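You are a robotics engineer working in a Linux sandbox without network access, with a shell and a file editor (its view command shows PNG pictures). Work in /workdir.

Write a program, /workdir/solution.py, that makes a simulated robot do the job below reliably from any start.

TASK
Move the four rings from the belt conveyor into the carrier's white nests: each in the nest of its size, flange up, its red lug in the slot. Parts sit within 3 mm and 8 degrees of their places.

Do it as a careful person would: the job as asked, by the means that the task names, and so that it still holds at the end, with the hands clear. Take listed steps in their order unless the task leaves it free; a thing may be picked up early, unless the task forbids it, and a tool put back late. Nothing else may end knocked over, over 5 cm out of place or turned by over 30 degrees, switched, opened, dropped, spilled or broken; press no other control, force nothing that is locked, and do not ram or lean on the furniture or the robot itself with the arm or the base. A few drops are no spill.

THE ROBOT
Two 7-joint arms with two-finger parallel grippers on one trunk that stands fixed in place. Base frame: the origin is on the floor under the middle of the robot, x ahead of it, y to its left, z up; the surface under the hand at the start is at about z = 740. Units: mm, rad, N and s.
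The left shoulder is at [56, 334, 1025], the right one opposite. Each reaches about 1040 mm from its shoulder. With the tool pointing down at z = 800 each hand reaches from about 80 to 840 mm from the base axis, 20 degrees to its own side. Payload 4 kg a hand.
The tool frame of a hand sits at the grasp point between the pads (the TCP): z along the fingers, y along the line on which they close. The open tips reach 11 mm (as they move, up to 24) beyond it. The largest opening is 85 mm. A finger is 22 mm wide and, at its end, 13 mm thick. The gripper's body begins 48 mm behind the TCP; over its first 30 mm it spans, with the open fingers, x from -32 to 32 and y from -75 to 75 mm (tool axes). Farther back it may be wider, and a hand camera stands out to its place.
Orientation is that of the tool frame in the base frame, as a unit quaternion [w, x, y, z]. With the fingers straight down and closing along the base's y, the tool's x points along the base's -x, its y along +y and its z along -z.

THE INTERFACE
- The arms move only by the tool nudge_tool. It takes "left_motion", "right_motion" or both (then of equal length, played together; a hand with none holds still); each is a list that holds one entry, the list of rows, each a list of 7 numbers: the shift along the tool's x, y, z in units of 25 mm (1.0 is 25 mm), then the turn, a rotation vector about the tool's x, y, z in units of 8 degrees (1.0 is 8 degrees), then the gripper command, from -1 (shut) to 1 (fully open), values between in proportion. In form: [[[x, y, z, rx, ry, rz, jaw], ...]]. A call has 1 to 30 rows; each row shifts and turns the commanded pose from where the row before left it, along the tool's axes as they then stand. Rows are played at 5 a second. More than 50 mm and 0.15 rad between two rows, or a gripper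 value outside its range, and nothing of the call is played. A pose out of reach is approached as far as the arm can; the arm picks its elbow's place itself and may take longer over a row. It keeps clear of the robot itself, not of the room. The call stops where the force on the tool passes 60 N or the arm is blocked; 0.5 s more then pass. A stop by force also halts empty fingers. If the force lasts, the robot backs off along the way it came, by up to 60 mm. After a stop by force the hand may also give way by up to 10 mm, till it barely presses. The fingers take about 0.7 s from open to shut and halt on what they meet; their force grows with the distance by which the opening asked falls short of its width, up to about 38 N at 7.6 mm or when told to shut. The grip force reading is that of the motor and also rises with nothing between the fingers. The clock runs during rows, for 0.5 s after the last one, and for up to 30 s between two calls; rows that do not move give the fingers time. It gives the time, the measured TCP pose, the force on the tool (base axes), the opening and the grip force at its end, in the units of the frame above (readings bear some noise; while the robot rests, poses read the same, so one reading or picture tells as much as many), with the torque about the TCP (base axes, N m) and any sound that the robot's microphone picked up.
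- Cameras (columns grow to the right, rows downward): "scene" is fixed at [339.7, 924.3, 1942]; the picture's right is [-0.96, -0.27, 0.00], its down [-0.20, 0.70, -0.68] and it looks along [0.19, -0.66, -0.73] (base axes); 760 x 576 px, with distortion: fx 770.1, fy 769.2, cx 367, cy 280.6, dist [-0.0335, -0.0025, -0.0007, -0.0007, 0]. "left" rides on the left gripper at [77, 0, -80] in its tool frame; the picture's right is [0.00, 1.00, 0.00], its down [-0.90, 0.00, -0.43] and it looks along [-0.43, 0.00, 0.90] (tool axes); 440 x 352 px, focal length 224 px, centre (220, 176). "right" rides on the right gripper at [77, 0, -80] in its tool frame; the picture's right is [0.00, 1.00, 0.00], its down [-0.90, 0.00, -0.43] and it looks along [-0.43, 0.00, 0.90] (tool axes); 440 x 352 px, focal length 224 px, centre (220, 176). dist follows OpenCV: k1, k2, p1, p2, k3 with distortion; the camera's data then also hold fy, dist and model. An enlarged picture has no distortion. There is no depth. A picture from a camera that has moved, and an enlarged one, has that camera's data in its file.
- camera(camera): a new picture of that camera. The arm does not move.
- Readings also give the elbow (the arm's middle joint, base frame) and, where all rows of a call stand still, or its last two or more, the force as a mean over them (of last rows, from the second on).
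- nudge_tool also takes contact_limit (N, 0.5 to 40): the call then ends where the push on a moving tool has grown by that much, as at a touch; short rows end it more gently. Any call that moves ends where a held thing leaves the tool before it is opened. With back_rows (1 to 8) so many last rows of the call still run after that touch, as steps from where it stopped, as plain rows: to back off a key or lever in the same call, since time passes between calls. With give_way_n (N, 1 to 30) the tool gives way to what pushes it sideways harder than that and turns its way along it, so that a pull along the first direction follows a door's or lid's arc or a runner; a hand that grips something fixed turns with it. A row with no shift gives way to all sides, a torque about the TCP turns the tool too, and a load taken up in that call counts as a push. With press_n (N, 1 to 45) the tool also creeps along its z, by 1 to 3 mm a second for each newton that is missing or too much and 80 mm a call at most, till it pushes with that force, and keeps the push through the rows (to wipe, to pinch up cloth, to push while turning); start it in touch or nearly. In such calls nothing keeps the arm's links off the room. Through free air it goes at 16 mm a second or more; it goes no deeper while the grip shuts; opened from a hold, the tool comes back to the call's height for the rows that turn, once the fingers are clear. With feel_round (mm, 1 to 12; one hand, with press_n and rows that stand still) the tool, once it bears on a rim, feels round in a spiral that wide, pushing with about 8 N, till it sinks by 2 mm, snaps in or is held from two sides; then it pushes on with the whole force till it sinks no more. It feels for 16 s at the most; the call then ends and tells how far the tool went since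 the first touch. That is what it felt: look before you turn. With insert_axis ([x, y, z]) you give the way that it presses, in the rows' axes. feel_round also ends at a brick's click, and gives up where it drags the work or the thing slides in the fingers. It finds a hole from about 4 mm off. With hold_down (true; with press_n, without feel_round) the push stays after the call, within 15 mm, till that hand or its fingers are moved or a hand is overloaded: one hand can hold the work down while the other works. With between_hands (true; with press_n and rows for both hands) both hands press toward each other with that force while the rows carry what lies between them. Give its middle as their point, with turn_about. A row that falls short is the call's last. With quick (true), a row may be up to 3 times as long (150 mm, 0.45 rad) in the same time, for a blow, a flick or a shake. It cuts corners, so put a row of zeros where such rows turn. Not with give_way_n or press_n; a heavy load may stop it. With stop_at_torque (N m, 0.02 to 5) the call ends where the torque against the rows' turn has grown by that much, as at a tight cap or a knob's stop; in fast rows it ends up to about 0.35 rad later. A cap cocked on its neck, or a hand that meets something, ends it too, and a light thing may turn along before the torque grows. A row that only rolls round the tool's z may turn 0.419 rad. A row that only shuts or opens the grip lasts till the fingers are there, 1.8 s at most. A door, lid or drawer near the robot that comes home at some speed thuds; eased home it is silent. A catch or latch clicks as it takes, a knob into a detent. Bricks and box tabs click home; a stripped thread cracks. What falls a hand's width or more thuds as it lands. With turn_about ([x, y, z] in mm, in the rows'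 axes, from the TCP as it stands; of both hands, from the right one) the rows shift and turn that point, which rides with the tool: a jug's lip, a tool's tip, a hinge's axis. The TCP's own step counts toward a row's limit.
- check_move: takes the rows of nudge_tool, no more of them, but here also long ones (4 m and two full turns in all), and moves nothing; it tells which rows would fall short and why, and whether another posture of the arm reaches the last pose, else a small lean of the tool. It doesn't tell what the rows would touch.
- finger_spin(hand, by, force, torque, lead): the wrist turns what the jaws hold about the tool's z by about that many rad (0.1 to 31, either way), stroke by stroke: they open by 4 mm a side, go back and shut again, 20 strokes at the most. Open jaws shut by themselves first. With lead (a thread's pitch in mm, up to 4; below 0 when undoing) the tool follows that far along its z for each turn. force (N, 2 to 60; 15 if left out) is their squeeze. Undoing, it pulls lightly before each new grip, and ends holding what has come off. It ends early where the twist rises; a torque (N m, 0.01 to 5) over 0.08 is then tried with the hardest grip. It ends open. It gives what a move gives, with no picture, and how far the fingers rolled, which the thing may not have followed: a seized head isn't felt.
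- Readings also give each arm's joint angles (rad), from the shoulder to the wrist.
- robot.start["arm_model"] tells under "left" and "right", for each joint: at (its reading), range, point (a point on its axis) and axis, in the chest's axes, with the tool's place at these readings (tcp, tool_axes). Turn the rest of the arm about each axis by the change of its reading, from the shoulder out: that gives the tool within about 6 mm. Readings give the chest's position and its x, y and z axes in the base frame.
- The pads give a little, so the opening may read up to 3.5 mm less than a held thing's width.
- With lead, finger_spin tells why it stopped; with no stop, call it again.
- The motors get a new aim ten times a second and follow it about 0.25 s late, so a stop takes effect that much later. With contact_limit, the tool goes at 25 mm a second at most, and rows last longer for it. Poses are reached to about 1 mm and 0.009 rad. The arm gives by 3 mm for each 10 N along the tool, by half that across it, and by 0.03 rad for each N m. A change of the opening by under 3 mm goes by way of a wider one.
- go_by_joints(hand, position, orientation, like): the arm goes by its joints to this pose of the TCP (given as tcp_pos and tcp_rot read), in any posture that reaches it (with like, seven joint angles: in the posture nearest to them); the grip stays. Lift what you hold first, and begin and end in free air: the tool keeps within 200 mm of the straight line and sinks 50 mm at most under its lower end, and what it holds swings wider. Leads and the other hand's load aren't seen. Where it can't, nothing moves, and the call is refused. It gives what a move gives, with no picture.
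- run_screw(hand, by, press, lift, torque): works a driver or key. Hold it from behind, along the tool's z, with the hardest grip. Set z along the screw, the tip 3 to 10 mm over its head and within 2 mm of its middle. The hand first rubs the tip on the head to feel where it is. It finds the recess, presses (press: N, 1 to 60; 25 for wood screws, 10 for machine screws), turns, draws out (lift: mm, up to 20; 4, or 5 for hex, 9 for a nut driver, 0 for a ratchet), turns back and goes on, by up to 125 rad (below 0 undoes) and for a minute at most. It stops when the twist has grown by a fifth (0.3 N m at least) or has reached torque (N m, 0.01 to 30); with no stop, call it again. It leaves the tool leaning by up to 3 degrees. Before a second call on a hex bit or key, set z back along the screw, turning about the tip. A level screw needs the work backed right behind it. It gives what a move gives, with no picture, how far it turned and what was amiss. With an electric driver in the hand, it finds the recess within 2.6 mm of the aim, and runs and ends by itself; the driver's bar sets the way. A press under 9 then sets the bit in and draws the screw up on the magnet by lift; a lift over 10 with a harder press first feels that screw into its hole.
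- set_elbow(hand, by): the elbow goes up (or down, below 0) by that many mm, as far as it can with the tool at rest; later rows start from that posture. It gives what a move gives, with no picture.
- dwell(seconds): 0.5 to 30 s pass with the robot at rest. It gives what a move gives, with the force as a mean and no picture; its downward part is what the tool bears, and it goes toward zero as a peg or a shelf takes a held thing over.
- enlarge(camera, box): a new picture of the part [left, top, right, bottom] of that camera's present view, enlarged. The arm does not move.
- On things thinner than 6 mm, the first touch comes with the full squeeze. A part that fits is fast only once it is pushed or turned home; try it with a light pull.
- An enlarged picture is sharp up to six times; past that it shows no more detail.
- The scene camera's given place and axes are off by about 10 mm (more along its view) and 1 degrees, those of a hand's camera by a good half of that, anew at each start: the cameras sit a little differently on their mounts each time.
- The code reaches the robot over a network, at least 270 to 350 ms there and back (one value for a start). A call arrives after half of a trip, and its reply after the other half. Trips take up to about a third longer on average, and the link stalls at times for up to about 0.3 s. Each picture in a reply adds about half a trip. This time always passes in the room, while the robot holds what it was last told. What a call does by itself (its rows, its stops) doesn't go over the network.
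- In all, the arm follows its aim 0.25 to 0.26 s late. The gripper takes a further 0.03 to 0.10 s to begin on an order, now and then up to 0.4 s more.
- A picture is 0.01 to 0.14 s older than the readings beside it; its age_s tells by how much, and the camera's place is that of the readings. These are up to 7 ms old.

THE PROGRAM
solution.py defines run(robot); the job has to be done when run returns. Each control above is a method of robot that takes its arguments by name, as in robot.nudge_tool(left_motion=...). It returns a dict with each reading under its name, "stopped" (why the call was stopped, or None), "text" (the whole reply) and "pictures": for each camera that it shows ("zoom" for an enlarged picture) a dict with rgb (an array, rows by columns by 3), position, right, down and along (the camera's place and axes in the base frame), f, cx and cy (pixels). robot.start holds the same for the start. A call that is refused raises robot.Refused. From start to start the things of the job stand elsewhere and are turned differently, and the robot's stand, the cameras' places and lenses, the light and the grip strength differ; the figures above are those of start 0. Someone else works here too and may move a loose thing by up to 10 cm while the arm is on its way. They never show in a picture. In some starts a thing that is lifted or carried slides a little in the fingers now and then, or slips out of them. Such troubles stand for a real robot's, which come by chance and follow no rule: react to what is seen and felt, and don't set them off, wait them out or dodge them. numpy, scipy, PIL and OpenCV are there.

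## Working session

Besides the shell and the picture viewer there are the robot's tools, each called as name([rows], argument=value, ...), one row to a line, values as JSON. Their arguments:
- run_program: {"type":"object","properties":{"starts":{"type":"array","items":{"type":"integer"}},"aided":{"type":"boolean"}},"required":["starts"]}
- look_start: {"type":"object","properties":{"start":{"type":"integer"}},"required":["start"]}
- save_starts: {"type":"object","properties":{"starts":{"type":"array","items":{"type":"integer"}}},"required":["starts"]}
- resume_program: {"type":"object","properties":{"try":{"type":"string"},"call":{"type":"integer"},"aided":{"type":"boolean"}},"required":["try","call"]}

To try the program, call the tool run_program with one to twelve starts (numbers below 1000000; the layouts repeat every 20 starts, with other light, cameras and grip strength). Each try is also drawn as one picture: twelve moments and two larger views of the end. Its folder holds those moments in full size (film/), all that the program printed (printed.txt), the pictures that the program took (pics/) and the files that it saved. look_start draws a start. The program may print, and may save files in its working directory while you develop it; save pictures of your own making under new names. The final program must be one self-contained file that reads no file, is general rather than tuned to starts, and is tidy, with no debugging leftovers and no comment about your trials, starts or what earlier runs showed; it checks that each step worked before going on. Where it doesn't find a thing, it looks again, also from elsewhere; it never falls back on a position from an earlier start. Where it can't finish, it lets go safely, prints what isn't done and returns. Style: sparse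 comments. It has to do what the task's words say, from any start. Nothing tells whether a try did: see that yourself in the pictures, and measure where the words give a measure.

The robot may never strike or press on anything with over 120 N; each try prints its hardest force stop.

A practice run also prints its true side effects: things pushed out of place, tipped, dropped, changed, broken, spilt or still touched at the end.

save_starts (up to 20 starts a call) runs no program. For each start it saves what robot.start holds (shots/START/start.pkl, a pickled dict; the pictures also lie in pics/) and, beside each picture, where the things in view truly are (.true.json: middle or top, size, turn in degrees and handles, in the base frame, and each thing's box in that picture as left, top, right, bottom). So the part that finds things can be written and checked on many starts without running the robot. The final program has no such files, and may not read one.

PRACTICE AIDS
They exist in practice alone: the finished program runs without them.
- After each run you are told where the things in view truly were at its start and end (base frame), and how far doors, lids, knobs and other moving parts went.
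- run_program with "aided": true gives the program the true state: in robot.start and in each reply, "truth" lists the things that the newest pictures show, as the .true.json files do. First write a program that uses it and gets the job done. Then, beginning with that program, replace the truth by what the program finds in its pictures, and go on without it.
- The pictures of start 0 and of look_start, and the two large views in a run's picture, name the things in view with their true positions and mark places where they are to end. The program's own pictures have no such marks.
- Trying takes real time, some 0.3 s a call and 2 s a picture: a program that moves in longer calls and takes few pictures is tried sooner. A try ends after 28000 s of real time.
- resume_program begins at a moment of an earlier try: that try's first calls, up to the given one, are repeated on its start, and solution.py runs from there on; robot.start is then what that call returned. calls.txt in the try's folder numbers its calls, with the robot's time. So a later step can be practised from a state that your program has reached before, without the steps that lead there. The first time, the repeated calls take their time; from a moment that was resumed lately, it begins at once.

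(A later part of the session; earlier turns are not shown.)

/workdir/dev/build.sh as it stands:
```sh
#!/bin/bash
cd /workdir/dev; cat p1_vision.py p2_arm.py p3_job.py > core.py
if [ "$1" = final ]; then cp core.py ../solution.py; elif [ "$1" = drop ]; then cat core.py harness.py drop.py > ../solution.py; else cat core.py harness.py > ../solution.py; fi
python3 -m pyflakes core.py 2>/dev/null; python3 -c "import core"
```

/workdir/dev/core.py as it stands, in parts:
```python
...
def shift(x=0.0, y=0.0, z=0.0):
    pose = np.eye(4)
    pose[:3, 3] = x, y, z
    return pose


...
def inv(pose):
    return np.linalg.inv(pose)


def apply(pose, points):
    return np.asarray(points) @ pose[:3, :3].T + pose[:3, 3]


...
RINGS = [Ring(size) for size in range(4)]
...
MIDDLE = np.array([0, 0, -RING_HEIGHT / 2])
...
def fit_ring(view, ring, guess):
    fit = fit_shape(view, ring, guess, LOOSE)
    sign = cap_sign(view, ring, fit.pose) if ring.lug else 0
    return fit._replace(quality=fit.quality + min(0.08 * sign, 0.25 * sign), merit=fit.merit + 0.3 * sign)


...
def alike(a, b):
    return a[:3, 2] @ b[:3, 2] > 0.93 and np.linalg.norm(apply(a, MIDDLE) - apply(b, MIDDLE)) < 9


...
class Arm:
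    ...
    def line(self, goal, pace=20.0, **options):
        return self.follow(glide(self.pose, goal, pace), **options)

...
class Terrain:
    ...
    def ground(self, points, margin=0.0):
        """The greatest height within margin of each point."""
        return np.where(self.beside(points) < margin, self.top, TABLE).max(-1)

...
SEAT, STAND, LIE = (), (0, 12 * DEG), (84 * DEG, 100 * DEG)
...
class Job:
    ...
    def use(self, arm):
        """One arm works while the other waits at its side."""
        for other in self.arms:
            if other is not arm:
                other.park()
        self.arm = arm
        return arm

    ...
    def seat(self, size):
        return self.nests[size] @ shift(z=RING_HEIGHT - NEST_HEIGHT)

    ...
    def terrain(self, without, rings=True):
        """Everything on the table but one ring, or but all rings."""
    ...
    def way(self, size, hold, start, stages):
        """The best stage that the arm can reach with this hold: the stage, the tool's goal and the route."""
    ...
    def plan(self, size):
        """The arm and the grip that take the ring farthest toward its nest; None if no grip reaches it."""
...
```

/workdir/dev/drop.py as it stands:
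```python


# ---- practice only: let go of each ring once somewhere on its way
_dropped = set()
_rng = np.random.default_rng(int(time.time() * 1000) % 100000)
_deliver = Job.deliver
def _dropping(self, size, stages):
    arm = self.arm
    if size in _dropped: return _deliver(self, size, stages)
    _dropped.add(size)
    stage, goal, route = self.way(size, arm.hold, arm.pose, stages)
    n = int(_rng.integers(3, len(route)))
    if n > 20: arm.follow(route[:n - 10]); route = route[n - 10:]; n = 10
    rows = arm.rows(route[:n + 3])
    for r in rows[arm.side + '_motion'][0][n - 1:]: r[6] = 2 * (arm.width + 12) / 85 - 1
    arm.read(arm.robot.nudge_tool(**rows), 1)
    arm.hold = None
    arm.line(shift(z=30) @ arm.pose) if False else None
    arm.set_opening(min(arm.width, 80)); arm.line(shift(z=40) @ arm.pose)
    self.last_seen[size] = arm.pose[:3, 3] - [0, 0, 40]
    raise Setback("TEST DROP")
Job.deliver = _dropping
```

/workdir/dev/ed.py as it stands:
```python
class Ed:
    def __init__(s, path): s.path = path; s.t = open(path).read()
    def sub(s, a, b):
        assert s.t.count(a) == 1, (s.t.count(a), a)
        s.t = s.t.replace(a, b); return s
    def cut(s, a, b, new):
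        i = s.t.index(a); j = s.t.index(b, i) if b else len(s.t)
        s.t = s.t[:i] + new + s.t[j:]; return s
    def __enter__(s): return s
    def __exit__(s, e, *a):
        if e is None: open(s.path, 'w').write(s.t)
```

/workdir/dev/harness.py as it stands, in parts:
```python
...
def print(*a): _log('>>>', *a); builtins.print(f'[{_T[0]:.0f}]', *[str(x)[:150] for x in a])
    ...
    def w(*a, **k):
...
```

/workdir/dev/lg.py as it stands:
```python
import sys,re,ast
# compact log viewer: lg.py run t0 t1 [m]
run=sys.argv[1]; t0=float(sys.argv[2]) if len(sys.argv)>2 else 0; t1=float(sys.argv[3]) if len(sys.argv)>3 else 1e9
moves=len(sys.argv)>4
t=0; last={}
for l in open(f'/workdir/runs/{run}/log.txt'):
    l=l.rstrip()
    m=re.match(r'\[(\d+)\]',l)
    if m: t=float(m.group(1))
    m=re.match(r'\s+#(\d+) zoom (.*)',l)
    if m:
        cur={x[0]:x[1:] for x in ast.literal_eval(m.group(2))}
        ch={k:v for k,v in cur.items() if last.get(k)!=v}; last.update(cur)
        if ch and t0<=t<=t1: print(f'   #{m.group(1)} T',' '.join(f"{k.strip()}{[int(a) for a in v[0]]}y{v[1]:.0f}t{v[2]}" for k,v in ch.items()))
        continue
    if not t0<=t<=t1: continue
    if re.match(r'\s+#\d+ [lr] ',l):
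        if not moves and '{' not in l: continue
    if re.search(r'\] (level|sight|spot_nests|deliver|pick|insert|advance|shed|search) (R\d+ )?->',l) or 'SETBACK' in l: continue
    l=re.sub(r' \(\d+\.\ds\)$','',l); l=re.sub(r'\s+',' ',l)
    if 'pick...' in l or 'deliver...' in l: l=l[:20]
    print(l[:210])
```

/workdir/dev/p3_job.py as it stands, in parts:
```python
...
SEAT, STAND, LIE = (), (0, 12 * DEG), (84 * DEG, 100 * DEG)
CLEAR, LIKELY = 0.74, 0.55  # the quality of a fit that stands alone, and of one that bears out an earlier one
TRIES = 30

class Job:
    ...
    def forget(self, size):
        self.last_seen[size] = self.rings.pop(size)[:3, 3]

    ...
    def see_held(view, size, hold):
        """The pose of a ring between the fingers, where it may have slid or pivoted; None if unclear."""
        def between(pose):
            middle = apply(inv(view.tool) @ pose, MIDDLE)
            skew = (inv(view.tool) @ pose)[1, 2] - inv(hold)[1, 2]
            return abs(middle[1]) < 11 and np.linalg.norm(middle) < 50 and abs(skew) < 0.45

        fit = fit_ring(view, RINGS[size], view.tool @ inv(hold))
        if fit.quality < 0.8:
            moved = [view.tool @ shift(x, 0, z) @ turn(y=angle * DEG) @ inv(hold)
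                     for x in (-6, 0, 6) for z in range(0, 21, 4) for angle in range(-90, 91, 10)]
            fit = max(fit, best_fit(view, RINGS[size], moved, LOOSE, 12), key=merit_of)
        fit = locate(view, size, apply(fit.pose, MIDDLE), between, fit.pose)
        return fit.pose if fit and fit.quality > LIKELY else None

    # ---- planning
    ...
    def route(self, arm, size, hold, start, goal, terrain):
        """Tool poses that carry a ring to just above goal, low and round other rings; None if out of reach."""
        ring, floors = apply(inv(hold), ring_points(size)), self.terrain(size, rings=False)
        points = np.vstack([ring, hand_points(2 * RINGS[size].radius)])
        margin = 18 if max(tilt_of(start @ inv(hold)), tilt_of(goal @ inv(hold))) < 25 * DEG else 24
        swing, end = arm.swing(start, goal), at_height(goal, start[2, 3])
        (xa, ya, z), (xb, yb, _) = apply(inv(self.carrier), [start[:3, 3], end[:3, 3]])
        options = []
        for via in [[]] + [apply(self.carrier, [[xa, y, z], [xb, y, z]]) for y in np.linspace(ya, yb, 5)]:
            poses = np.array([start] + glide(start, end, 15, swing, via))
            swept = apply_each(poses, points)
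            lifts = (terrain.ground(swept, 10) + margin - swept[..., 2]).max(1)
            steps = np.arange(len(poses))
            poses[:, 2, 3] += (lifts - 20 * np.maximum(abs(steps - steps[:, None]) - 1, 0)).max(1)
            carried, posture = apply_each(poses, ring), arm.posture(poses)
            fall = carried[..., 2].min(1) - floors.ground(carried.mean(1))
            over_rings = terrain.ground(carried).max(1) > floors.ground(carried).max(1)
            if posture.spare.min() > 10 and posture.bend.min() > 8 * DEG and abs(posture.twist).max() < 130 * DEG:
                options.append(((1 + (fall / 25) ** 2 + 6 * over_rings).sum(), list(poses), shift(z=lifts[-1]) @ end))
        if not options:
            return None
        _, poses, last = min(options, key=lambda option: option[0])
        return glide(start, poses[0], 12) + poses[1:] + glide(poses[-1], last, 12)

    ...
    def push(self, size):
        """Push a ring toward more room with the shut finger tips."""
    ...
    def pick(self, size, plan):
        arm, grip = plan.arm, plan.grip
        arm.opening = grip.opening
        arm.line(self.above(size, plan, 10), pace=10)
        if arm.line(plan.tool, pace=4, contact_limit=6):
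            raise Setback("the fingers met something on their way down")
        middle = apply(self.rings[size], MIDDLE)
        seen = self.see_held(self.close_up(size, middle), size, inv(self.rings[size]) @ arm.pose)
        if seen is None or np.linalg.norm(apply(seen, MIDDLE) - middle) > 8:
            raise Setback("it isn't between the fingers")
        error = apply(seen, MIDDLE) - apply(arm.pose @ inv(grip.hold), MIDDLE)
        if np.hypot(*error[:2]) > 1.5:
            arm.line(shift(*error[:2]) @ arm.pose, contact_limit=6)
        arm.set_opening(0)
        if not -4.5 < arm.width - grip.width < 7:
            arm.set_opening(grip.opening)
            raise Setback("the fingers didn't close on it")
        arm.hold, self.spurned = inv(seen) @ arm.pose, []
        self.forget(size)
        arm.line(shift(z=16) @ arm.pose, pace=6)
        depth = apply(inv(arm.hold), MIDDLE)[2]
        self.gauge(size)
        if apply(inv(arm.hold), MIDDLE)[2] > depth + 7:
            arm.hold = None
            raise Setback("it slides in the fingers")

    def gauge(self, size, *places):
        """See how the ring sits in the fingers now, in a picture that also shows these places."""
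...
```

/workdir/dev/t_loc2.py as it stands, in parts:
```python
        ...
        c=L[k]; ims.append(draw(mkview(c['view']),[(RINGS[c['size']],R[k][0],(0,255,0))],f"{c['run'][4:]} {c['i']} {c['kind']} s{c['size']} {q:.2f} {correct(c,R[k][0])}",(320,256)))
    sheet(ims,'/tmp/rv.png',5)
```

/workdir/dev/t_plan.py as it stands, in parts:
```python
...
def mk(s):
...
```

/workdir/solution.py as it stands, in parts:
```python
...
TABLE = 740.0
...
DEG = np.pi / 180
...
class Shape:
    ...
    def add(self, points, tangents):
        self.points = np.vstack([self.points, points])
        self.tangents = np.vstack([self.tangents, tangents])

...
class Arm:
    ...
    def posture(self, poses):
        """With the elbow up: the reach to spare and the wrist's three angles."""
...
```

```bash
cd /workdir/dev; cp p3_job.py p3_job_v3.py; python3 - <<'E'
from ed import Ed
with Ed('p3_job.py') as e:
    e.sub('''CLEAR, LIKELY = 0.74, 0.55  # the quality of a fit that stands alone, and of one that bears out an earlier one
''','''# The quality needed of a fit that stands alone, that bears out an earlier one, and that the fingers partly hide.
CLEAR, LIKELY, FAINT = 0.74, 0.55, 0.33
''')
    e.sub('''        fit = fit_ring(view, RINGS[size], view.tool @ inv(hold))
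        if fit.quality < 0.8:
''','''        expected = view.tool @ inv(hold)
        fit = fit_ring(view, RINGS[size], expected)
        if fit.quality < 0.8:
''')
    e.sub('''        return fit.pose if fit and fit.quality > LIKELY else None
''','''        return fit.pose if fit and fit.quality > (FAINT if alike(fit.pose, expected) else LIKELY) else None
''')
    e.sub('''        arm.hold, self.spurned = inv(seen) @ arm.pose, []
        self.forget(size)''','''        arm.hold = inv(seen) @ arm.pose
        self.forget(size)''')
    e.sub('''        self.gauge(size)
        if apply(inv(arm.hold), MIDDLE)[2] > depth + 7:''','''        self.gauge(size)
        self.spurned = []
        if apply(inv(arm.hold), MIDDLE)[2] > depth + 7:''')
E
cat t_plan.py | head -40
```

```text
import json, re, time, sys
from core import *
np.set_printoptions(precision=1, suppress=True)
txt=open('../runs/002_start4/printed.txt').read().split('\n')[1]
import pickle
class R: Refused=KeyError
def mk(s):
    r=R(); r.start=pickle.load(open(f'../shots/{s}/start.pkl','rb')); r.start['arm_model']=json.loads(txt)
    r.check_move=lambda **k: {'text':''}
    T={}
    for c in ('scene','left','right'):
        for t in json.load(open(f'../shots/{s}/pics/000_{c}.true.json'))['things']: T[t['name']]=t
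    j=Job(r); c=T['nest carrier']['centre']
    j.nests={k:upright(c[0],c[1]+(50,-150,150,-50)[k],NEST_TOP,(0,90,-90,180)[k]*DEG) for k in range(4)}
    j.rings={k:upright(*T[NAMES[k]+' lugged ring']['centre'][:2],834,T[NAMES[k]+' lugged ring']['yaw']*DEG) for k in range(4)}
    j.belt=upright(c[0]+160,c[1],BELT,0); j.belt_half=385; j.barrier=-350
    return j
if __name__=='__main__':
  for s in range(20):
    j=mk(s);o=[];t0=time.time()
    for k in range(4):
        try:
            p=j.plan(k);j.arm=p.arm;st,g,r=j.way(k,p.grip.hold,p.tool,(SEAT,STAND,LIE))
            o.append(f"{p.arm.side[0]} c{p.grip.cost:.0f} l{tilt_of(p.tool@DOWN)/DEG:.0f} st{len(st)} n{len(r)} z{max(x[2,3] for x in r):.0f}")
        except Setback as e: o.append('FAIL')
        j.rings[k]=j.seat(k)
    print(s,' | '.join(o),f'{time.time()-t0:.1f}s')
```

```bash
cd /workdir/dev; ./build.sh; cat > t_route.py <<'E'
from t_plan import *
import matplotlib; matplotlib.use('Agg'); import matplotlib.pyplot as plt
fig,ax=plt.subplots(2,1,figsize=(14,10))
for s in range(20):
    j=mk(s)
    for k in range(4):
        p=j.plan(k);j.arm=p.arm;st,g,r=j.way(k,p.grip.hold,shift(z=16)@p.tool,(SEAT,STAND,LIE))
        c=apply(inv(j.carrier),np.array([apply(x@inv(p.grip.hold),[0,0,-34]) for x in r]))
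        ax[0].plot(c[:,1],c[:,0],lw=.7)
        fl=j.terrain(k,rings=False); w=apply(j.carrier,c)
        ax[1].plot(np.arange(len(c)),w[:,2]-fl.ground(w),lw=.7)
        j.rings[k]=j.seat(k)
ax[0].plot([-210,210,210,-210,-210],[-55,-55,55,55,-55],'k'); ax[0].axhline(105,c='k'); ax[0].set_aspect(1)
plt.savefig('/tmp/rv.png',dpi=80)
E
python3 t_route.py
```

```text
Traceback (most recent call last):
  File "/workdir/dev/t_route.py", line 2, in <module>
    import matplotlib; matplotlib.use('Agg'); import matplotlib.pyplot as plt
    ^^^^^^^^^^^^^^^^^
ModuleNotFoundError: No module named 'matplotlib'
```

```bash
cd /workdir/dev; cat > t_route.py <<'E'
from t_plan import *
im=np.full((900,1300,3),255,np.uint8)
P=lambda y,x:(int(650+1.4*y),int(380-1.4*x))
tot=[]
for s in range(20):
    j=mk(s)
    for k in range(4):
        p=j.plan(k);j.arm=p.arm;st,g,r=j.way(k,p.grip.hold,shift(z=16)@p.tool,(SEAT,STAND,LIE))
        c=apply(inv(j.carrier),np.array([apply(x@inv(p.grip.hold),[0,0,-34]) for x in r]))
        col=[(255,0,0),(0,150,0),(0,0,255),(0,0,0)][k]
        cv2.polylines(im,[np.array([P(a[1],a[0]) for a in c])],False,col,1,cv2.LINE_AA)
        fl=j.terrain(k,rings=False); w=apply(j.carrier,c); fall=w[:,2]-fl.ground(w)
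        cv2.polylines(im,[np.array([(int(20+20*i),int(880-3*f)) for i,f in enumerate(fall)])],False,col,1,cv2.LINE_AA)
        tot.append((len(c),(fall>60).sum(),((fall>60)&(abs(c[:,1])>190)).sum(),(fall>45).sum()))
        j.rings[k]=j.seat(k)
cv2.rectangle(im,P(-210,-55),P(210,55),(0,0,0),2); cv2.line(im,P(-450,105),P(450,105),(0,0,0),2)
for f in range(0,121,20): cv2.putText(im,str(f),(1250,880-3*f),0,.5,(0,0,0))
cv2.imwrite('/tmp/rv.png',im); print(np.mean(tot,0))
E
python3 t_route.py
```

```text
[27.9  5.2  0.3  7.5]
```

View /tmp/rv.png

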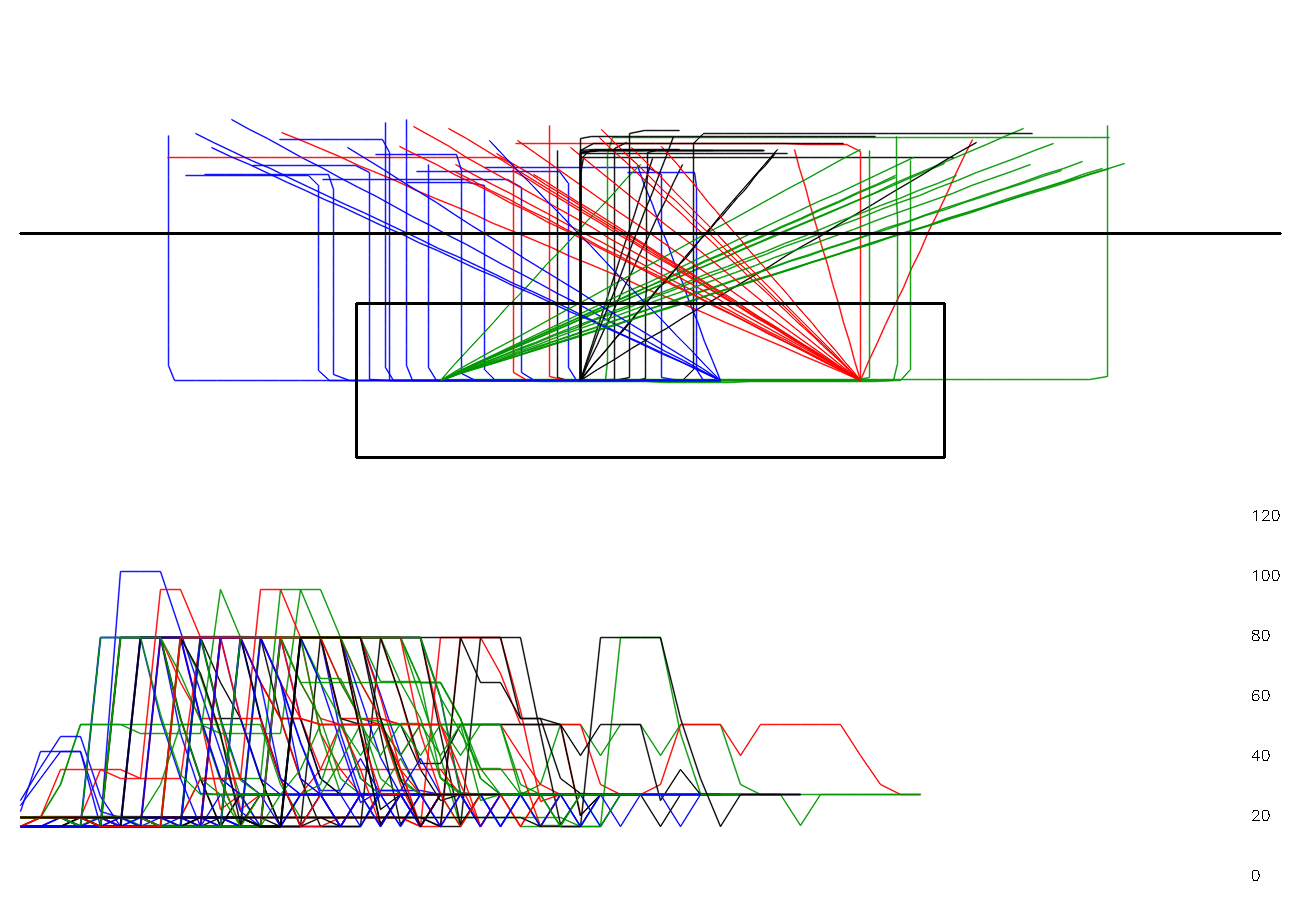

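```bash
cd /workdir/dev; python3 - <<'E'
from ed import Ed
with Ed('p3_job.py') as e:
    e.sub('''            if posture.spare.min() > 10 and posture.bend.min() > 8 * DEG and abs(posture.twist).max() < 130 * DEG:
                options.append(((1 + (fall / 25) ** 2 + 6 * over_rings).sum(), list(poses), shift(z=lifts[-1]) @ end))
''','''            over_open_table = floors.ground(carried.mean(1), 28) == TABLE
            cost = (1 + (fall / 25) ** 2 + 6 * over_rings + 10 * over_open_table).sum()
            if posture.spare.min() > 10 and posture.bend.min() > 8 * DEG and abs(posture.twist).max() < 130 * DEG:
                options.append((cost, list(poses), shift(z=lifts[-1]) @ end))
''')
E
cat > pushtest.py <<'E'


# ---- practice only: push each ring once after it was dropped
_pushed = set()
_approach = Job.approach
def _pushing(self, size):
    if size in _dropped and size not in _pushed:
        _pushed.add(size)
        return self.push(size)
    return _approach(self, size)
Job.approach = _pushing
E
./build.sh drop; python3 t_route.py; cat pushtest.py >> ../solution.py
```

```text
[27.8  5.2  0.1  7.6]
```

run_program(starts=[32,33,34,35,46,37], aided=true)

```text
start 32: the program ran to its end; ended at 769 s after 362 calls; force stops 0; side effects: none; picture: runs/016_start32/film.png
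truly, at the start (base frame, mm): smallest lugged ring middle [639.0, -289.0, 817.0], turned -154.0 degrees; small lugged ring middle [601.0, 119.0, 817.0], turned 25.0 degrees; large lugged ring middle [626.0, -195.0, 817.0], turned -18.0 degrees; largest lugged ring middle [633.0, -79.0, 818.0], turned 25.0 degrees; nest carrier middle [455.0, -100.0, 751.0], turned -90.0 degrees
truly, at the end (base frame, mm): smallest lugged ring middle [456.0, -50.0, 769.0], turned 1.0 degrees; small lugged ring middle [455.0, -248.0, 769.0], turned 90.0 degrees; large lugged ring middle [455.0, 49.0, 769.0], turned -88.0 degrees; largest lugged ring middle [453.0, -149.0, 769.0], turned 180.0 degrees; nest carrier middle [455.0, -100.0, 751.0], turned -90.0 degrees
[83] smallest ring: TEST DROP
[260] small ring: TEST DROP
[263] small ring: the fingers can't get at it
[466] large ring: TEST DROP
[679] largest ring: TEST DROP
[769] All four rings are in their nests.

start 33: the program ran to its end; ended at 639 s after 300 calls; force stops 0; side effects: none; picture: runs/016_start33/film.png
truly, at the start (base frame, mm): smallest lugged ring middle [559.0, -158.0, 817.0], turned -175.0 degrees; small lugged ring middle [564.0, 188.0, 817.0], turned 133.0 degrees; large lugged ring middle [552.0, -83.0, 817.0], turned 138.0 degrees; largest lugged ring middle [569.0, 82.0, 817.0], turned 110.0 degrees; nest carrier middle [405.0, 0.0, 751.0], turned -90.0 degrees; two-way radio middle [830.0, -200.0, 832.0], turned -80.0 degrees
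truly, at the end (base frame, mm): smallest lugged ring middle [406.0, 50.0, 769.0], turned 1.0 degrees; large lugged ring middle [405.0, 148.0, 769.0], turned -90.0 degrees; largest lugged ring middle [403.0, -49.0, 769.0], turned 180.0 degrees; nest carrier middle [405.0, 0.0, 751.0], turned -90.0 degrees
[74] smallest ring: TEST DROP
[94] smallest ring: the fingers can't get at it
[169] smallest ring: the fingers can't get at it
[241] smallest ring: it isn't where it was put down
[327] small ring: TEST DROP
[336] small ring: the fingers can't get at it
[404] large ring: TEST DROP
[500] largest ring: TEST DROP
[505] largest ring: the fingers can't get at it
[639] All four rings are in their nests.

start 34: the program ran to its end; ended at 528 s after 295 calls; force stops 0; side effects: none; picture: runs/016_start34/film.png
truly, at the start (base frame, mm): smallest lugged ring middle [631.0, -375.0, 817.0], turned -28.0 degrees; small lugged ring middle [611.0, 259.0, 817.0], turned -103.0 degrees; large lugged ring middle [636.0, -219.0, 817.0], turned -173.0 degrees; largest lugged ring middle [619.0, -54.0, 817.0], turned -52.0 degrees; nest carrier middle [455.0, -50.0, 751.0], turned -90.0 degrees; leaflet middle [841.0, 88.0, 873.0], turned -83.0 degrees
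truly, at the end (base frame, mm): smallest lugged ring middle [457.0, 0.0, 769.0], turned 0.0 degrees; small lugged ring middle [455.0, -198.0, 769.0], turned 90.0 degrees; large lugged ring middle [455.0, 98.0, 769.0], turned -90.0 degrees; largest lugged ring middle [454.0, -100.0, 769.0], turned 180.0 degrees; nest carrier middle [455.0, -50.0, 751.0], turned -90.0 degrees
[69] smallest ring: TEST DROP
[205] small ring: TEST DROP
[339] large ring: TEST DROP
[436] largest ring: TEST DROP
[528] All four rings are in their nests.

start 35: the program ran to its end; ended at 502 s after 259 calls; force stops 0; side effects: none; picture: runs/016_start35/film.png
truly, at the start (base frame, mm): smallest lugged ring middle [551.0, -382.0, 817.0], turned 160.0 degrees; small lugged ring middle [569.0, 100.0, 817.0], turned -168.0 degrees; large lugged ring middle [555.0, -148.0, 817.0], turned -150.0 degrees; largest lugged ring middle [579.0, -33.0, 817.0], turned 148.0 degrees; leaflet middle [782.0, 181.0, 873.0], turned -93.0 degrees; two-way radio middle [830.0, -250.0, 832.0], turned -80.0 degrees; nest carrier middle [405.0, -50.0, 751.0], turned -90.0 degrees
truly, at the end (base frame, mm): smallest lugged ring middle [407.0, 0.0, 769.0], turned 0.0 degrees; small lugged ring middle [405.0, -199.0, 769.0], turned 90.0 degrees; large lugged ring middle [405.0, 98.0, 769.0], turned -92.0 degrees; largest lugged ring middle [404.0, -99.0, 769.0], turned 180.0 degrees; nest carrier middle [405.0, -50.0, 751.0], turned -90.0 degrees
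[78] smallest ring: TEST DROP
[230] small ring: TEST DROP
[319] large ring: TEST DROP
[322] large ring: the fingers can't get at it
[407] largest ring: TEST DROP
[502] All four rings are in their nests.

start 46: the program ran to its end; ended at 713 s after 339 calls; force stops 0; side effects: none; picture: runs/016_start46/film.png
truly, at the start (base frame, mm): smallest lugged ring middle [598.0, -184.0, 817.0], turned 78.0 degrees; small lugged ring middle [610.0, 260.0, 817.0], turned 23.0 degrees; large lugged ring middle [614.0, -295.0, 817.0], turned 135.0 degrees; largest lugged ring middle [625.0, 33.0, 817.0], turned -57.0 degrees; nest carrier middle [455.0, 50.0, 751.0], turned -90.0 degrees
truly, at the end (base frame, mm): smallest lugged ring middle [456.0, 101.0, 769.0], turned -4.0 degrees; small lugged ring middle [454.0, -98.0, 769.0], turned 90.0 degrees; large lugged ring middle [455.0, 198.0, 769.0], turned -92.0 degrees; largest lugged ring middle [454.0, 0.0, 769.0], turned 179.0 degrees; nest carrier middle [455.0, 50.0, 751.0], turned -90.0 degrees
[79] smallest ring: TEST DROP
[89] smallest ring: the fingers can't get at it
[165] small ring: TEST DROP
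[221] small ring: it slipped out of the fingers
[292] large ring: TEST DROP
[423] large ring: it keeps moving
[458] large ring: it slipped out of the fingers
[494] large ring: there is no place to take it to with this grip
[494] large ring: there is no place to take it to with this grip
[606] largest ring: TEST DROP
[713] All four rings are in their nests.

start 37: the program ran to its end; ended at 703 s after 340 calls; force stops 0; side effects: none; picture: runs/016_start37/film.png
truly, at the start (base frame, mm): smallest lugged ring middle [626.0, -115.0, 817.0], turned 103.0 degrees; small lugged ring middle [610.0, 339.0, 817.0], turned -33.0 degrees; large lugged ring middle [622.0, 8.0, 817.0], turned 107.0 degrees; largest lugged ring middle [629.0, 162.0, 817.0], turned 119.0 degrees; nest carrier middle [455.0, 0.0, 751.0], turned -90.0 degrees; two-way radio middle [880.0, -200.0, 832.0], turned -80.0 degrees; leaflet middle [831.0, 264.0, 873.0], turned -104.0 degrees
truly, at the end (base frame, mm): smallest lugged ring middle [456.0, 51.0, 769.0], turned 0.0 degrees; small lugged ring middle [456.0, -149.0, 769.0], turned 90.0 degrees; large lugged ring middle [455.0, 149.0, 769.0], turned -92.0 degrees; largest lugged ring middle [453.0, -50.0, 769.0], turned 180.0 degrees; nest carrier middle [455.0, 0.0, 751.0], turned -90.0 degrees
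[82] smallest ring: TEST DROP
[173] smallest ring: it isn't where it was put down
[294] small ring: TEST DROP
[381] large ring: TEST DROP
[601] largest ring: TEST DROP
[703] All four rings are in their nests.
```

View /workdir/runs/016_start33/film.png

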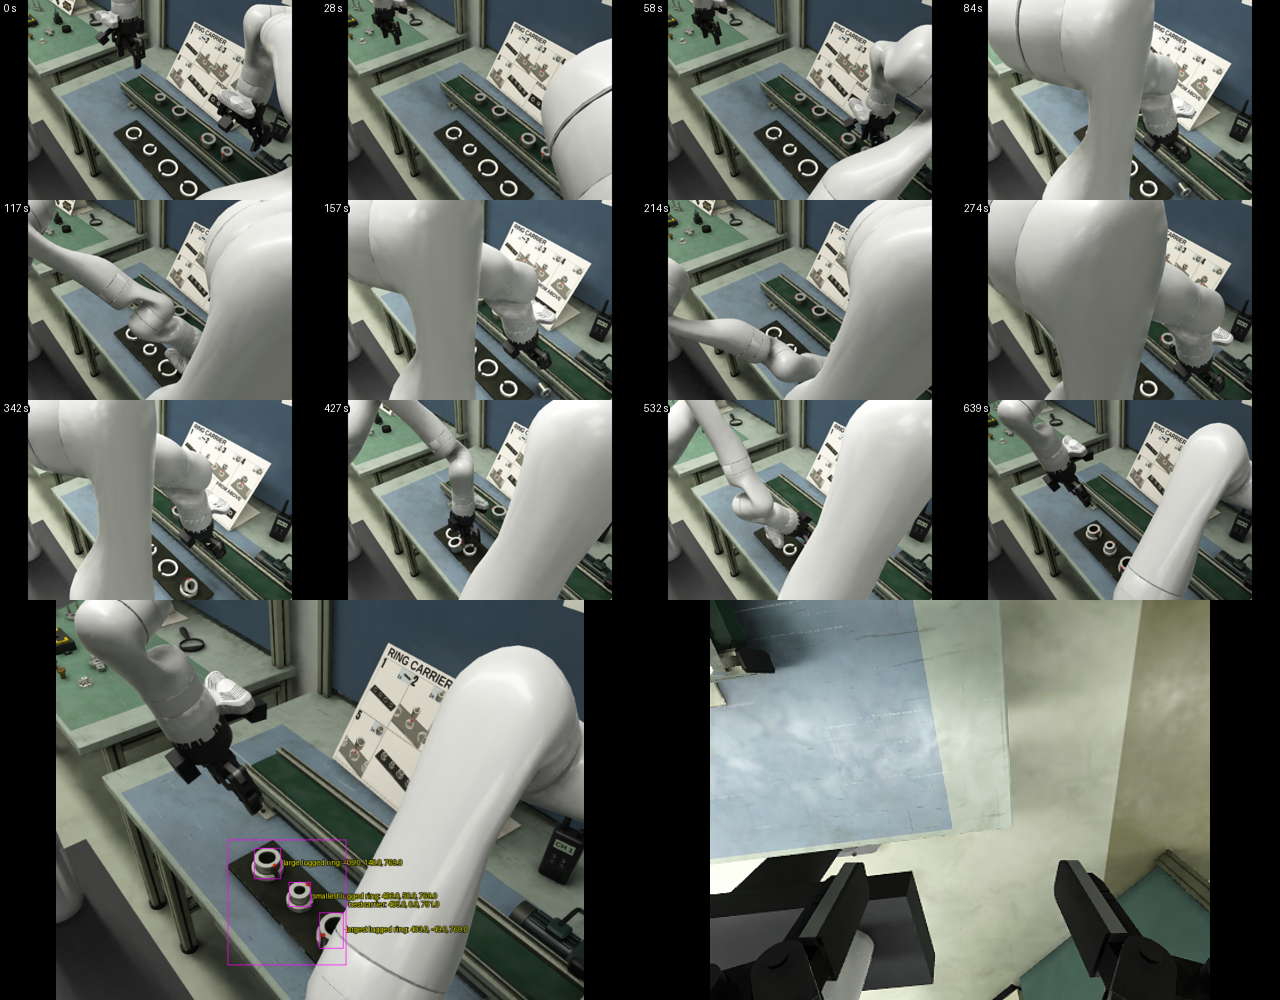

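```bash
cd /workdir/dev; for s in 32 33 34 35 46 37; do echo == $s; python3 lg.py 016_start$s 0 2000 m | grep -B6 -A7 "push\.\.\." | grep -E "push|T [sl]|^ #.* [0-9]+$|stopped|can't" | cut -c1-200; done
```

```text
== 32
[102] push... ['0']
 #54 r 11r [403.5, -95.3, 783.0] F [0.0, 0.1, -0.5] w 0.3 q [ 0.4 0.7 -0.3 1.9 0.4 0.6 -1. ] 5
 #55 r 10r [433.3, -93.4, 784.3] F [-0.5, -0.5, 0.8] w 0.3 q [ 0.3 0.7 -0.4 1.8 0.4 0.6 -0.9] 8
[116] push -> None
   #128 T small lu[530, -130, 760]y99t84
[263] push... ['1']
>>> small ring: the fingers can't get at it
[489] push... ['2']
 #239 r 11r [447.9, -99.1, 791.4] F [0.1, 1.0, 0.6] w 0.0 q [ 0.1 0.8 -0.8 1.8 0.8 0.8 2. ] 5
 #240 r 10r [478.3, -98.9, 791.9] F [1.0, 0.7, 0.8] w 0.0 q [ 0. 0.9 -0.8 1.7 0.7 0.9 2. ] 8
[508] push -> None
   #320 T largest[462, -134, 780]y170t0
[684] push... ['3']
 #322 r 11r [499.6, -155.6, 795.0] F [-0.1, 0.5, -0.2] w 0.0 q [ 0.4 0.7 0. 1.7 -0. 0.7 -0.9] 5
 #323 r 10r [474.3, -141.6, 796.0] F [0.0, -0.4, 0.2] w 0.0 q [ 0.4 0.7 0. 1.8 -0. 0.7 -0.9] 8
[700] push -> None
== 33
[94] push... ['0']
>>> smallest ring: the fingers can't get at it
[119] push... ['0']
 #65 r 11r [486.1, -183.7, 800.3] F [-0.1, 0.4, 0.9] w 0.0 q [ 0.7 0.7 0.6 1.8 -0.6 0.8 -1.4] 5 {'stopped': "stopped in row 9 (right hand): the force on the tool changed by as much as was asked; the c
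[141] push -> None
[169] push... ['0']
>>> smallest ring: the fingers can't get at it
   #148 T small lu[405, -148, 777]y81t38
[336] push... ['1']
>>> small ring: the fingers can't get at it
   #192 T large lu[399, 84, 776]y-44t20
[413] push... ['2']
 #194 l 10r [437.7, 79.4, 789.9] F [0.3, 0.4, -0.4] w 0.0 q [ 0.6 0.7 -0. 1.8 0. 0.6 -0.6] 5
 #195 l 11r [407.9, 82.0, 789.2] F [-0.2, 0.1, -1.0] w 0.0 q [ 0.6 0.6 -0. 1.9 0. 0.6 -0.7] 8
[428] push -> None
   #242 T largest[480, 12, 768]y118t40
[505] push... ['3']
>>> largest ring: the fingers can't get at it
== 34
[71] push... ['0']
 #48 r 11r [630.6, -266.1, 832.9] F [0.1, 0.1, -1.0] w 0.0 q [ 0.1 0.8 0. 1.3 -0. 1. -1.6] 5
 #49 r 10r [632.1, -293.9, 834.7] F [-0.4, 0.1, 0.3] w 0.0 q [ 0.1 0.8 0. 1.3 -0. 1. -1.6] 8
[89] push -> None
   #122 T small lu[608, 183, 820]y-140t84
[208] push... ['1']
 #124 l 10r [588.2, 213.7, 836.9] F [-0.4, -0.2, 0.3] w 0.1 q [ 0.7 0.9 0.9 1.5 -0.7 1.1 -1.8] 5
 #125 l 11r [606.9, 188.4, 837.0] F [0.0, -0.1, -0.2] w 0.1 q [ 0.7 0.9 0.8 1.4 -0.7 1.2 -1.8] 8
[226] push -> None
[342] push... ['2']
 #198 r 10r [532.4, -24.9, 800.9] F [0.3, 1.1, 0.2] w 0.0 q [ 0.4 0.9 -0.4 1.4 0.4 0.9 0.7] 5 {'stopped': "stopped in row 9 (right hand): the force on the tool changed by as much as was asked; the com
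[359] push -> None
   #251 T largest[612, -62, 817]y-81t0
[444] push... ['3']
 #253 r 11r [591.9, -96.8, 831.2] F [-0.7, -0.3, -1.3] w 0.0 q [ 0.3 0.9 -0.3 1.3 0.2 1. 0.5] 5
 #254 r 10r [604.9, -71.6, 831.2] F [0.1, -0.4, 0.1] w 0.0 q [ 0.3 0.9 -0.3 1.2 0.2 1.1 0.5] 8
[457] push -> None
== 35
   #45 T smallest[405, -245, 769]y-90t0
[80] push... ['0']
 #47 r 10r [386.3, -214.1, 788.9] F [0.5, 0.5, -0.2] w 0.0 q [ 0.3 0.5 -0. 2.2 0.1 0.4 1.7] 5
 #48 r 11r [403.1, -238.9, 788.0] F [0.8, 0.1, -1.1] w 0.0 q [ 0.2 0.6 -0. 2.1 0. 0.4 1.8] 8
[98] push -> None
   #124 T small lu[440, -140, 774]y107t19
[234] push... ['1']
 #126 r 10r [461.1, -108.7, 788.5] F [-0.4, -0.5, 0.4] w 0.0 q [ 0.6 0.7 0.2 1.8 -0.2 0.7 0.7] 5
 #127 r 11r [448.2, -135.0, 789.4] F [1.5, 2.4, 0.7] w 0.0 q [ 0.6 0.7 0.2 1.9 -0.2 0.6 0.8] 8
[251] push -> None
[322] push... ['2']
>>> large ring: the fingers can't get at it
   #217 T largest[406, -100, 776]y174t18
[413] push... ['3']
 #219 r 10r [449.0, -98.1, 792.1] F [-0.4, 0.3, 0.2] w 0.0 q [ 0.5 0.7 -0.1 1.8 0.1 0.6 2.5] 5
 #220 r 10r [446.0, -98.7, 792.4] F [0.2, 0.7, -0.3] w 0.0 q [ 0.5 0.7 -0.1 1.8 0.1 0.6 2.5] 8 {'stopped': "stopped in row 5 (right hand): the force on the tool changed by as much as was asked; the co
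[431] push -> None
== 46
   #46 T smallest[451, -5, 769]y21t0
[89] push... ['0']
>>> smallest ring: the fingers can't get at it
   #91 T small lu[479, -44, 774]y62t21
[173] push... ['1']
 #93 r 10r [449.7, -65.3, 787.2] F [0.2, -1.2, -0.9] w 0.1 q [ 0.4 0.7 -0.3 1.7 0.3 0.7 -0.3] 5
 #94 r 10r [474.3, -50.5, 789.5] F [-0.7, -0.1, 0.5] w 0.1 q [ 0.4 0.8 -0.3 1.6 0.3 0.8 -0.3] 8
[190] push -> None
[310] push... ['2']
 #172 r 11r [437.3, -51.8, 784.7] F [0.6, -0.4, -0.3] w 0.1 q [ 0.1 0.9 -0.9 1.7 0.9 0.9 1.8] 5
 #173 r 11r [467.1, -52.0, 786.3] F [0.3, 0.2, -0.2] w 0.1 q [ 0.1 1. -0.9 1.7 0.9 1. 1.8] 8
[329] push -> None
   #296 T largest[522, 15, 765]y-135t23
[611] push... ['3']
 #298 l 10r [522.1, 59.7, 779.4] F [-0.2, -0.3, 1.0] w 0.1 q [ 0.7 0.8 0.3 1.5 -0.4 0.8 1.3] 5
 #299 l 10r [522.3, 29.2, 779.0] F [-1.0, 0.3, -0.4] w 0.1 q [ 0.8 0.9 0.4 1.5 -0.4 0.9 1.3] 8
[628] push -> None
== 37
[101] push... ['0']
 #57 r 10r [537.9, -69.0, 800.5] F [0.0, -0.4, 1.0] w 0.0 q [ 0.8 0.8 0.5 1.5 -0.4 0.9 -1.7] 5 {'stopped': "stopped in row 9 (right hand): the force on the tool changed by as much as was asked; the co
[111] push -> None
[295] push... ['1']
 #154 l 10r [534.9, 214.6, 836.0] F [-0.8, 0.4, 0.0] w 0.1 q [ 0.5 0.7 0.4 1.7 -0.3 0.9 -0.5] 5
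 #155 l 10r [561.8, 230.5, 834.9] F [0.4, 0.6, -0.1] w 0.1 q [ 0.4 0.7 0.4 1.6 -0.3 0.9 -0.4] 8
[312] push -> None
[400] push... ['2']
 #213 l 10r [530.3, 151.5, 801.3] F [-0.7, -0.1, 1.6] w 0.0 q [ 0.3 0.8 -0.2 1.6 0.2 0.8 1.1] 5 {'stopped': "stopped in row 9 (left hand): the force on the tool changed by as much as was asked; the co
[412] push -> None
   #298 T largest[584, -49, 820]y-92t7
[611] push... ['3']
 #300 r 11r [543.2, -46.4, 832.9] F [-0.3, -0.2, 1.0] w 0.0 q [ 0.5 0.8 -0. 1.4 0. 1. -0.5] 5
 #301 r 10r [574.3, -47.4, 833.6] F [0.3, 0.3, -0.5] w 0.0 q [ 0.5 0.8 -0. 1.3 0. 1. -0.5] 8
[622] push -> None
```

```bash
cd /workdir/dev; tail -22 ../runs/016_start33/log.txt | grep zoom | cut -c1-330 | tail -3; python3 lg.py 016_start46 335 520 | cut -c1-200
```

```text
   #294 zoom [('smallest', [406.0, 50.0, 769.0], 1.0, 0), ('small lu', [405.0, -148.0, 769.0], 90.0, 0), ('large lu', [405.0, 148.0, 769.0], -90.0, 0), ('largest ', [403.0, -49.0, 769.0], 180.0, 0)]
   #298 zoom [('smallest', [406.0, 50.0, 769.0], 1.0, 0), ('small lu', [405.0, -148.0, 769.0], 90.0, 0), ('large lu', [405.0, 148.0, 769.0], -90.0, 0), ('largest ', [403.0, -49.0, 769.0], 180.0, 0)]
   #299 zoom [('smallest', [406.0, 50.0, 769.0], 1.0, 0), ('small lu', [405.0, -148.0, 769.0], 90.0, 0), ('large lu', [405.0, 148.0, 769.0], -90.0, 0), ('largest ', [403.0, -49.0, 769.0], 180.0, 0)]
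[340] locate R61 -> q0.86(455.4,-99.6,785.3 yaw 90.3 tilt 0.6)c[455.5 -99.5 768.3]
[340] confirm -> True
[340] locate R62 -> q0.72(500.6,-51.7,751.0 yaw 144.1 tilt 179.4)c[500.8 -51.7 768. ]
[340] locate R63 -> q0.33(344.1,-45.1,755.2 yaw -134.0 tilt 125.0)c[330.2 -45.2 765. ]
[340] locate R64 -> q0.13(316.4,-32.0,775.5 yaw 146.9 tilt 88.3)c[320.7 -15.6 775. ]
[340] locate R65 -> q0.33(341.8,-45.1,764.7 yaw 133.3 tilt 126.1)c[328.1 -45.2 774.7]
[340] locate R66 -> q0.50(515.7,-125.7,777.6 yaw -165.0 tilt 95.0)c[ 498.7 -125.6 779.1]
[340] hunt R67 -> q0.72(500.9,-51.7,752.0 yaw 144.3 tilt 180.0)c[500.9 -51.7 769. ]
[361] locate R68 -> q0.80(500.9,-51.2,751.7 yaw 144.0 tilt 179.6)c[500.8 -51.3 768.7]
[361] confirm -> True
[361] advance... ['2']
[361] plan -> left cost 4.1 w44.0 o60 hold(2.0,-2.0,-35.8 yaw 135.0 tilt 36.0) tool(498.0,-51.8,787.8 yaw 10.5 tilt 144.0)
[375] locate R69 -> q0.80(498.7,-52.3,751.2 yaw 69.4 tilt 179.6)c[498.8 -52.2 768.2]
[375] confirm -> True
[375] plan -> left cost 2.0 w44.0 o60 hold(-2.8,-0.0,-35.8 yaw 180.0 tilt 36.0) tool(497.9,-54.7,787.1 yaw -110.6 tilt 144.3)
[385] locate R70 -> q0.70(499.0,-51.5,751.8 yaw 145.0 tilt 179.7)c[499.1 -51.5 768.8]
[385] confirm -> True
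[385] plan -> left cost 4.1 w44.0 o60 hold(2.0,-2.0,-35.8 yaw 135.0 tilt 36.0) tool(496.2,-52.2,787.8 yaw 10.0 tilt 144.0)
[394] locate R71 -> q0.79(499.7,-51.6,751.4 yaw 74.4 tilt 179.7)c[499.7 -51.5 768.4]
[394] confirm -> True
[394] plan -> left cost 2.0 w44.0 o60 hold(-2.8,-0.0,-35.8 yaw 180.0 tilt 36.0) tool(499.1,-54.1,787.8 yaw -105.5 tilt 144.0)
[404] locate R72 -> q0.77(500.8,-49.6,750.6 yaw 144.9 tilt 179.6)c[500.9 -49.6 767.6]
[404] confirm -> True
[404] plan -> left cost 4.1 w44.0 o60 hold(2.0,-2.0,-35.8 yaw 135.0 tilt 36.0) tool(498.3,-50.1,786.5 yaw 9.9 tilt 144.4)
[413] locate R73 -> q0.77(499.6,-51.2,751.7 yaw 70.5 tilt 179.8)c[499.6 -51.1 768.7]
[413] confirm -> True
[413] plan -> left cost 2.0 w44.0 o60 hold(-2.8,-0.0,-35.8 yaw 180.0 tilt 36.0) tool(498.7,-53.7,787.8 yaw -109.5 tilt 144.0)
[423] locate R74 -> q0.70(500.0,-50.7,752.5 yaw 145.4 tilt 179.6)c[500.1 -50.7 769.5]
[423] confirm -> True
[423] plan -> right cost 3.5 w44.0 o60 hold(-0.9,0.5,-36.6 yaw 150.0 tilt 12.0) tool(501.4,-50.1,788.6 yaw -2.6 tilt 168.0)
>>> large ring: it keeps moving
[423] advance... ['2']
[423] plan -> right cost 3.5 w44.0 o60 hold(-0.9,0.5,-36.6 yaw 150.0 tilt 12.0) tool(501.4,-50.1,788.6 yaw -2.6 tilt 168.0)
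[437] locate R75 -> q0.79(500.4,-50.3,751.9 yaw 143.3 tilt 179.3)c[500.6 -50.3 768.9]
[437] confirm -> True
[437] plan -> right cost 3.5 w44.0 o60 hold(-0.9,0.5,-36.6 yaw 150.0 tilt 12.0) tool(501.7,-50.4,788.6 yaw -6.6 tilt 168.0)
[437] way -> ((1.47, 1.75), (621.4,-77.0,832.7 yaw 100.0 tilt 112.0), [29 items])
[437] pick... ['2', 
[444] locate R76 -> q0.67(498.6,-51.7,750.7 yaw 141.9 tilt 179.2)c[498.8 -51.7 767.7]
   #219 T large lu[499, -52, 785]y145t180
[451] locate R77 -> q0.70(499.2,-51.6,767.2 yaw 120.2 tilt 179.5)c[499.4 -51.6 784.2]
[451] deliver... ['2
[451] way -> ((1.47, 1.75), (597.6,-121.0,832.1 yaw -40.0 tilt 111.5), [19 items])
 #221 r 19r [542.2, -68.6, 874.5] F [-0.6, 2.0, -0.3] w 0.0 q [ 0.7 0.6 0.1 1.6 0.2 0.7 -1. ] {'stopped': 'stopped in row 10 (right hand): the held thing left the tool; the commanded pose is now the m
>>> large ring: it slipped out of the fingers
[458] shed... ['2']
[462] advance... ['2']
[462] search... ['2']
   #227 T large lu[520, -64, 766]y125t156
[464] spot_rings R78 -> {}
[464] locate R79 -> q0.88(624.6,34.8,834.5 yaw -57.0 tilt 0.4)c[624.6 34.9 817.5]
[464] confirm -> True
[464] locate R80 -> q0.85(454.4,-97.9,785.9 yaw 90.5 tilt 0.6)c[454.5 -97.8 768.9]
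[464] confirm -> True
[464] locate R81 -> q0.91(514.7,-63.3,750.1 yaw 128.4 tilt 156.1)c[521.6 -63.4 765.7]
[464] hunt R82 -> q0.91(514.7,-63.3,750.1 yaw 128.4 tilt 156.1)c[521.6 -63.4 765.7]
[464] advance... ['2']
[464] plan -> right cost 4.1 w44.0 o60 hold(2.0,-2.0,-35.8 yaw 135.0 tilt 36.0) tool(526.7,-63.2,784.0 yaw -5.9 tilt 167.6)
[473] locate R83 -> q0.90(515.1,-64.2,749.2 yaw 127.7 tilt 155.9)c[522. -64.3 764.7]
[473] confirm -> True
[473] plan -> right cost 4.1 w44.0 o60 hold(2.0,-2.0,-35.8 yaw 135.0 tilt 36.0) tool(527.2,-64.0,783.0 yaw -6.5 tilt 167.7)
[473] way -> ((1.47, 1.75), (619.7,-116.4,833.6 yaw -80.0 tilt 136.0), [25 items])
[473] pick... ['2', 
[479] locate R84 -> q0.83(515.2,-64.3,750.2 yaw -11.5 tilt 155.7)c[522.1 -64.4 765.7]
   #240 T large lu[521, -64, 782]y125t156
[486] locate R85 -> q0.67(515.3,-63.9,765.6 yaw -87.1 tilt 156.1)c[522.2 -64. 781.1]
[486] deliver... ['2
[486] way -> ((1.47, 1.75), (621.3,-114.0,833.2 yaw -80.0 tilt 135.9), [23 items])
   #243 T large lu[619, -97, 856]y22t99
[494] locate R86 -> q0.81(615.4,-80.7,852.5 yaw -161.6 tilt 99.0)c[618.4 -97.3 855.2]
>>> large ring: there is no place to take it to with this grip
[494] locate R87 -> q0.80(615.4,-80.5,852.7 yaw -161.9 tilt 99.1)c[618.4 -97.1 855.4]
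[494] deliver... ['2
>>> large ring: there is no place to take it to with this grip
[494] shed... ['2']
 #246 r 25r [621.8, -113.9, 827.9] F [0.4, 0.5, 0.0] w 43.3 q [-0.1 1. -0.1 1.2 -0.7 1.2 -1. ] 5 {'stopped': "stopped in row 10 (right hand): the force on the tool changed by as much as was asked; the
[508] advance... ['2']
[508] search... ['2']
   #251 T large lu[619, -109, 824]y0t84
[513] spot_rings R88 -> {}
[513] locate R89 -> q0.84(625.2,34.6,834.6 yaw -56.9 tilt 0.5)c[625.3 34.8 817.6]
[513] confirm -> True
[513] locate R90 -> q0.76(616.7,-91.8,823.4 yaw -44.5 tilt 82.8)c[ 619.6 -108.4 821.3]
[513] hunt R91 -> q0.76(616.7,-91.8,823.4 yaw -44.5 tilt 82.8)c[ 619.6 -108.4 821.3]
[513] advance... ['2']
[513] plan -> left cost 13.3 w50.0 o66 hold(5.9,-5.9,12.5 yaw -45.0 tilt 150.0) tool(613.3,-80.8,833.2 yaw -85.8 tilt 126.7)
```

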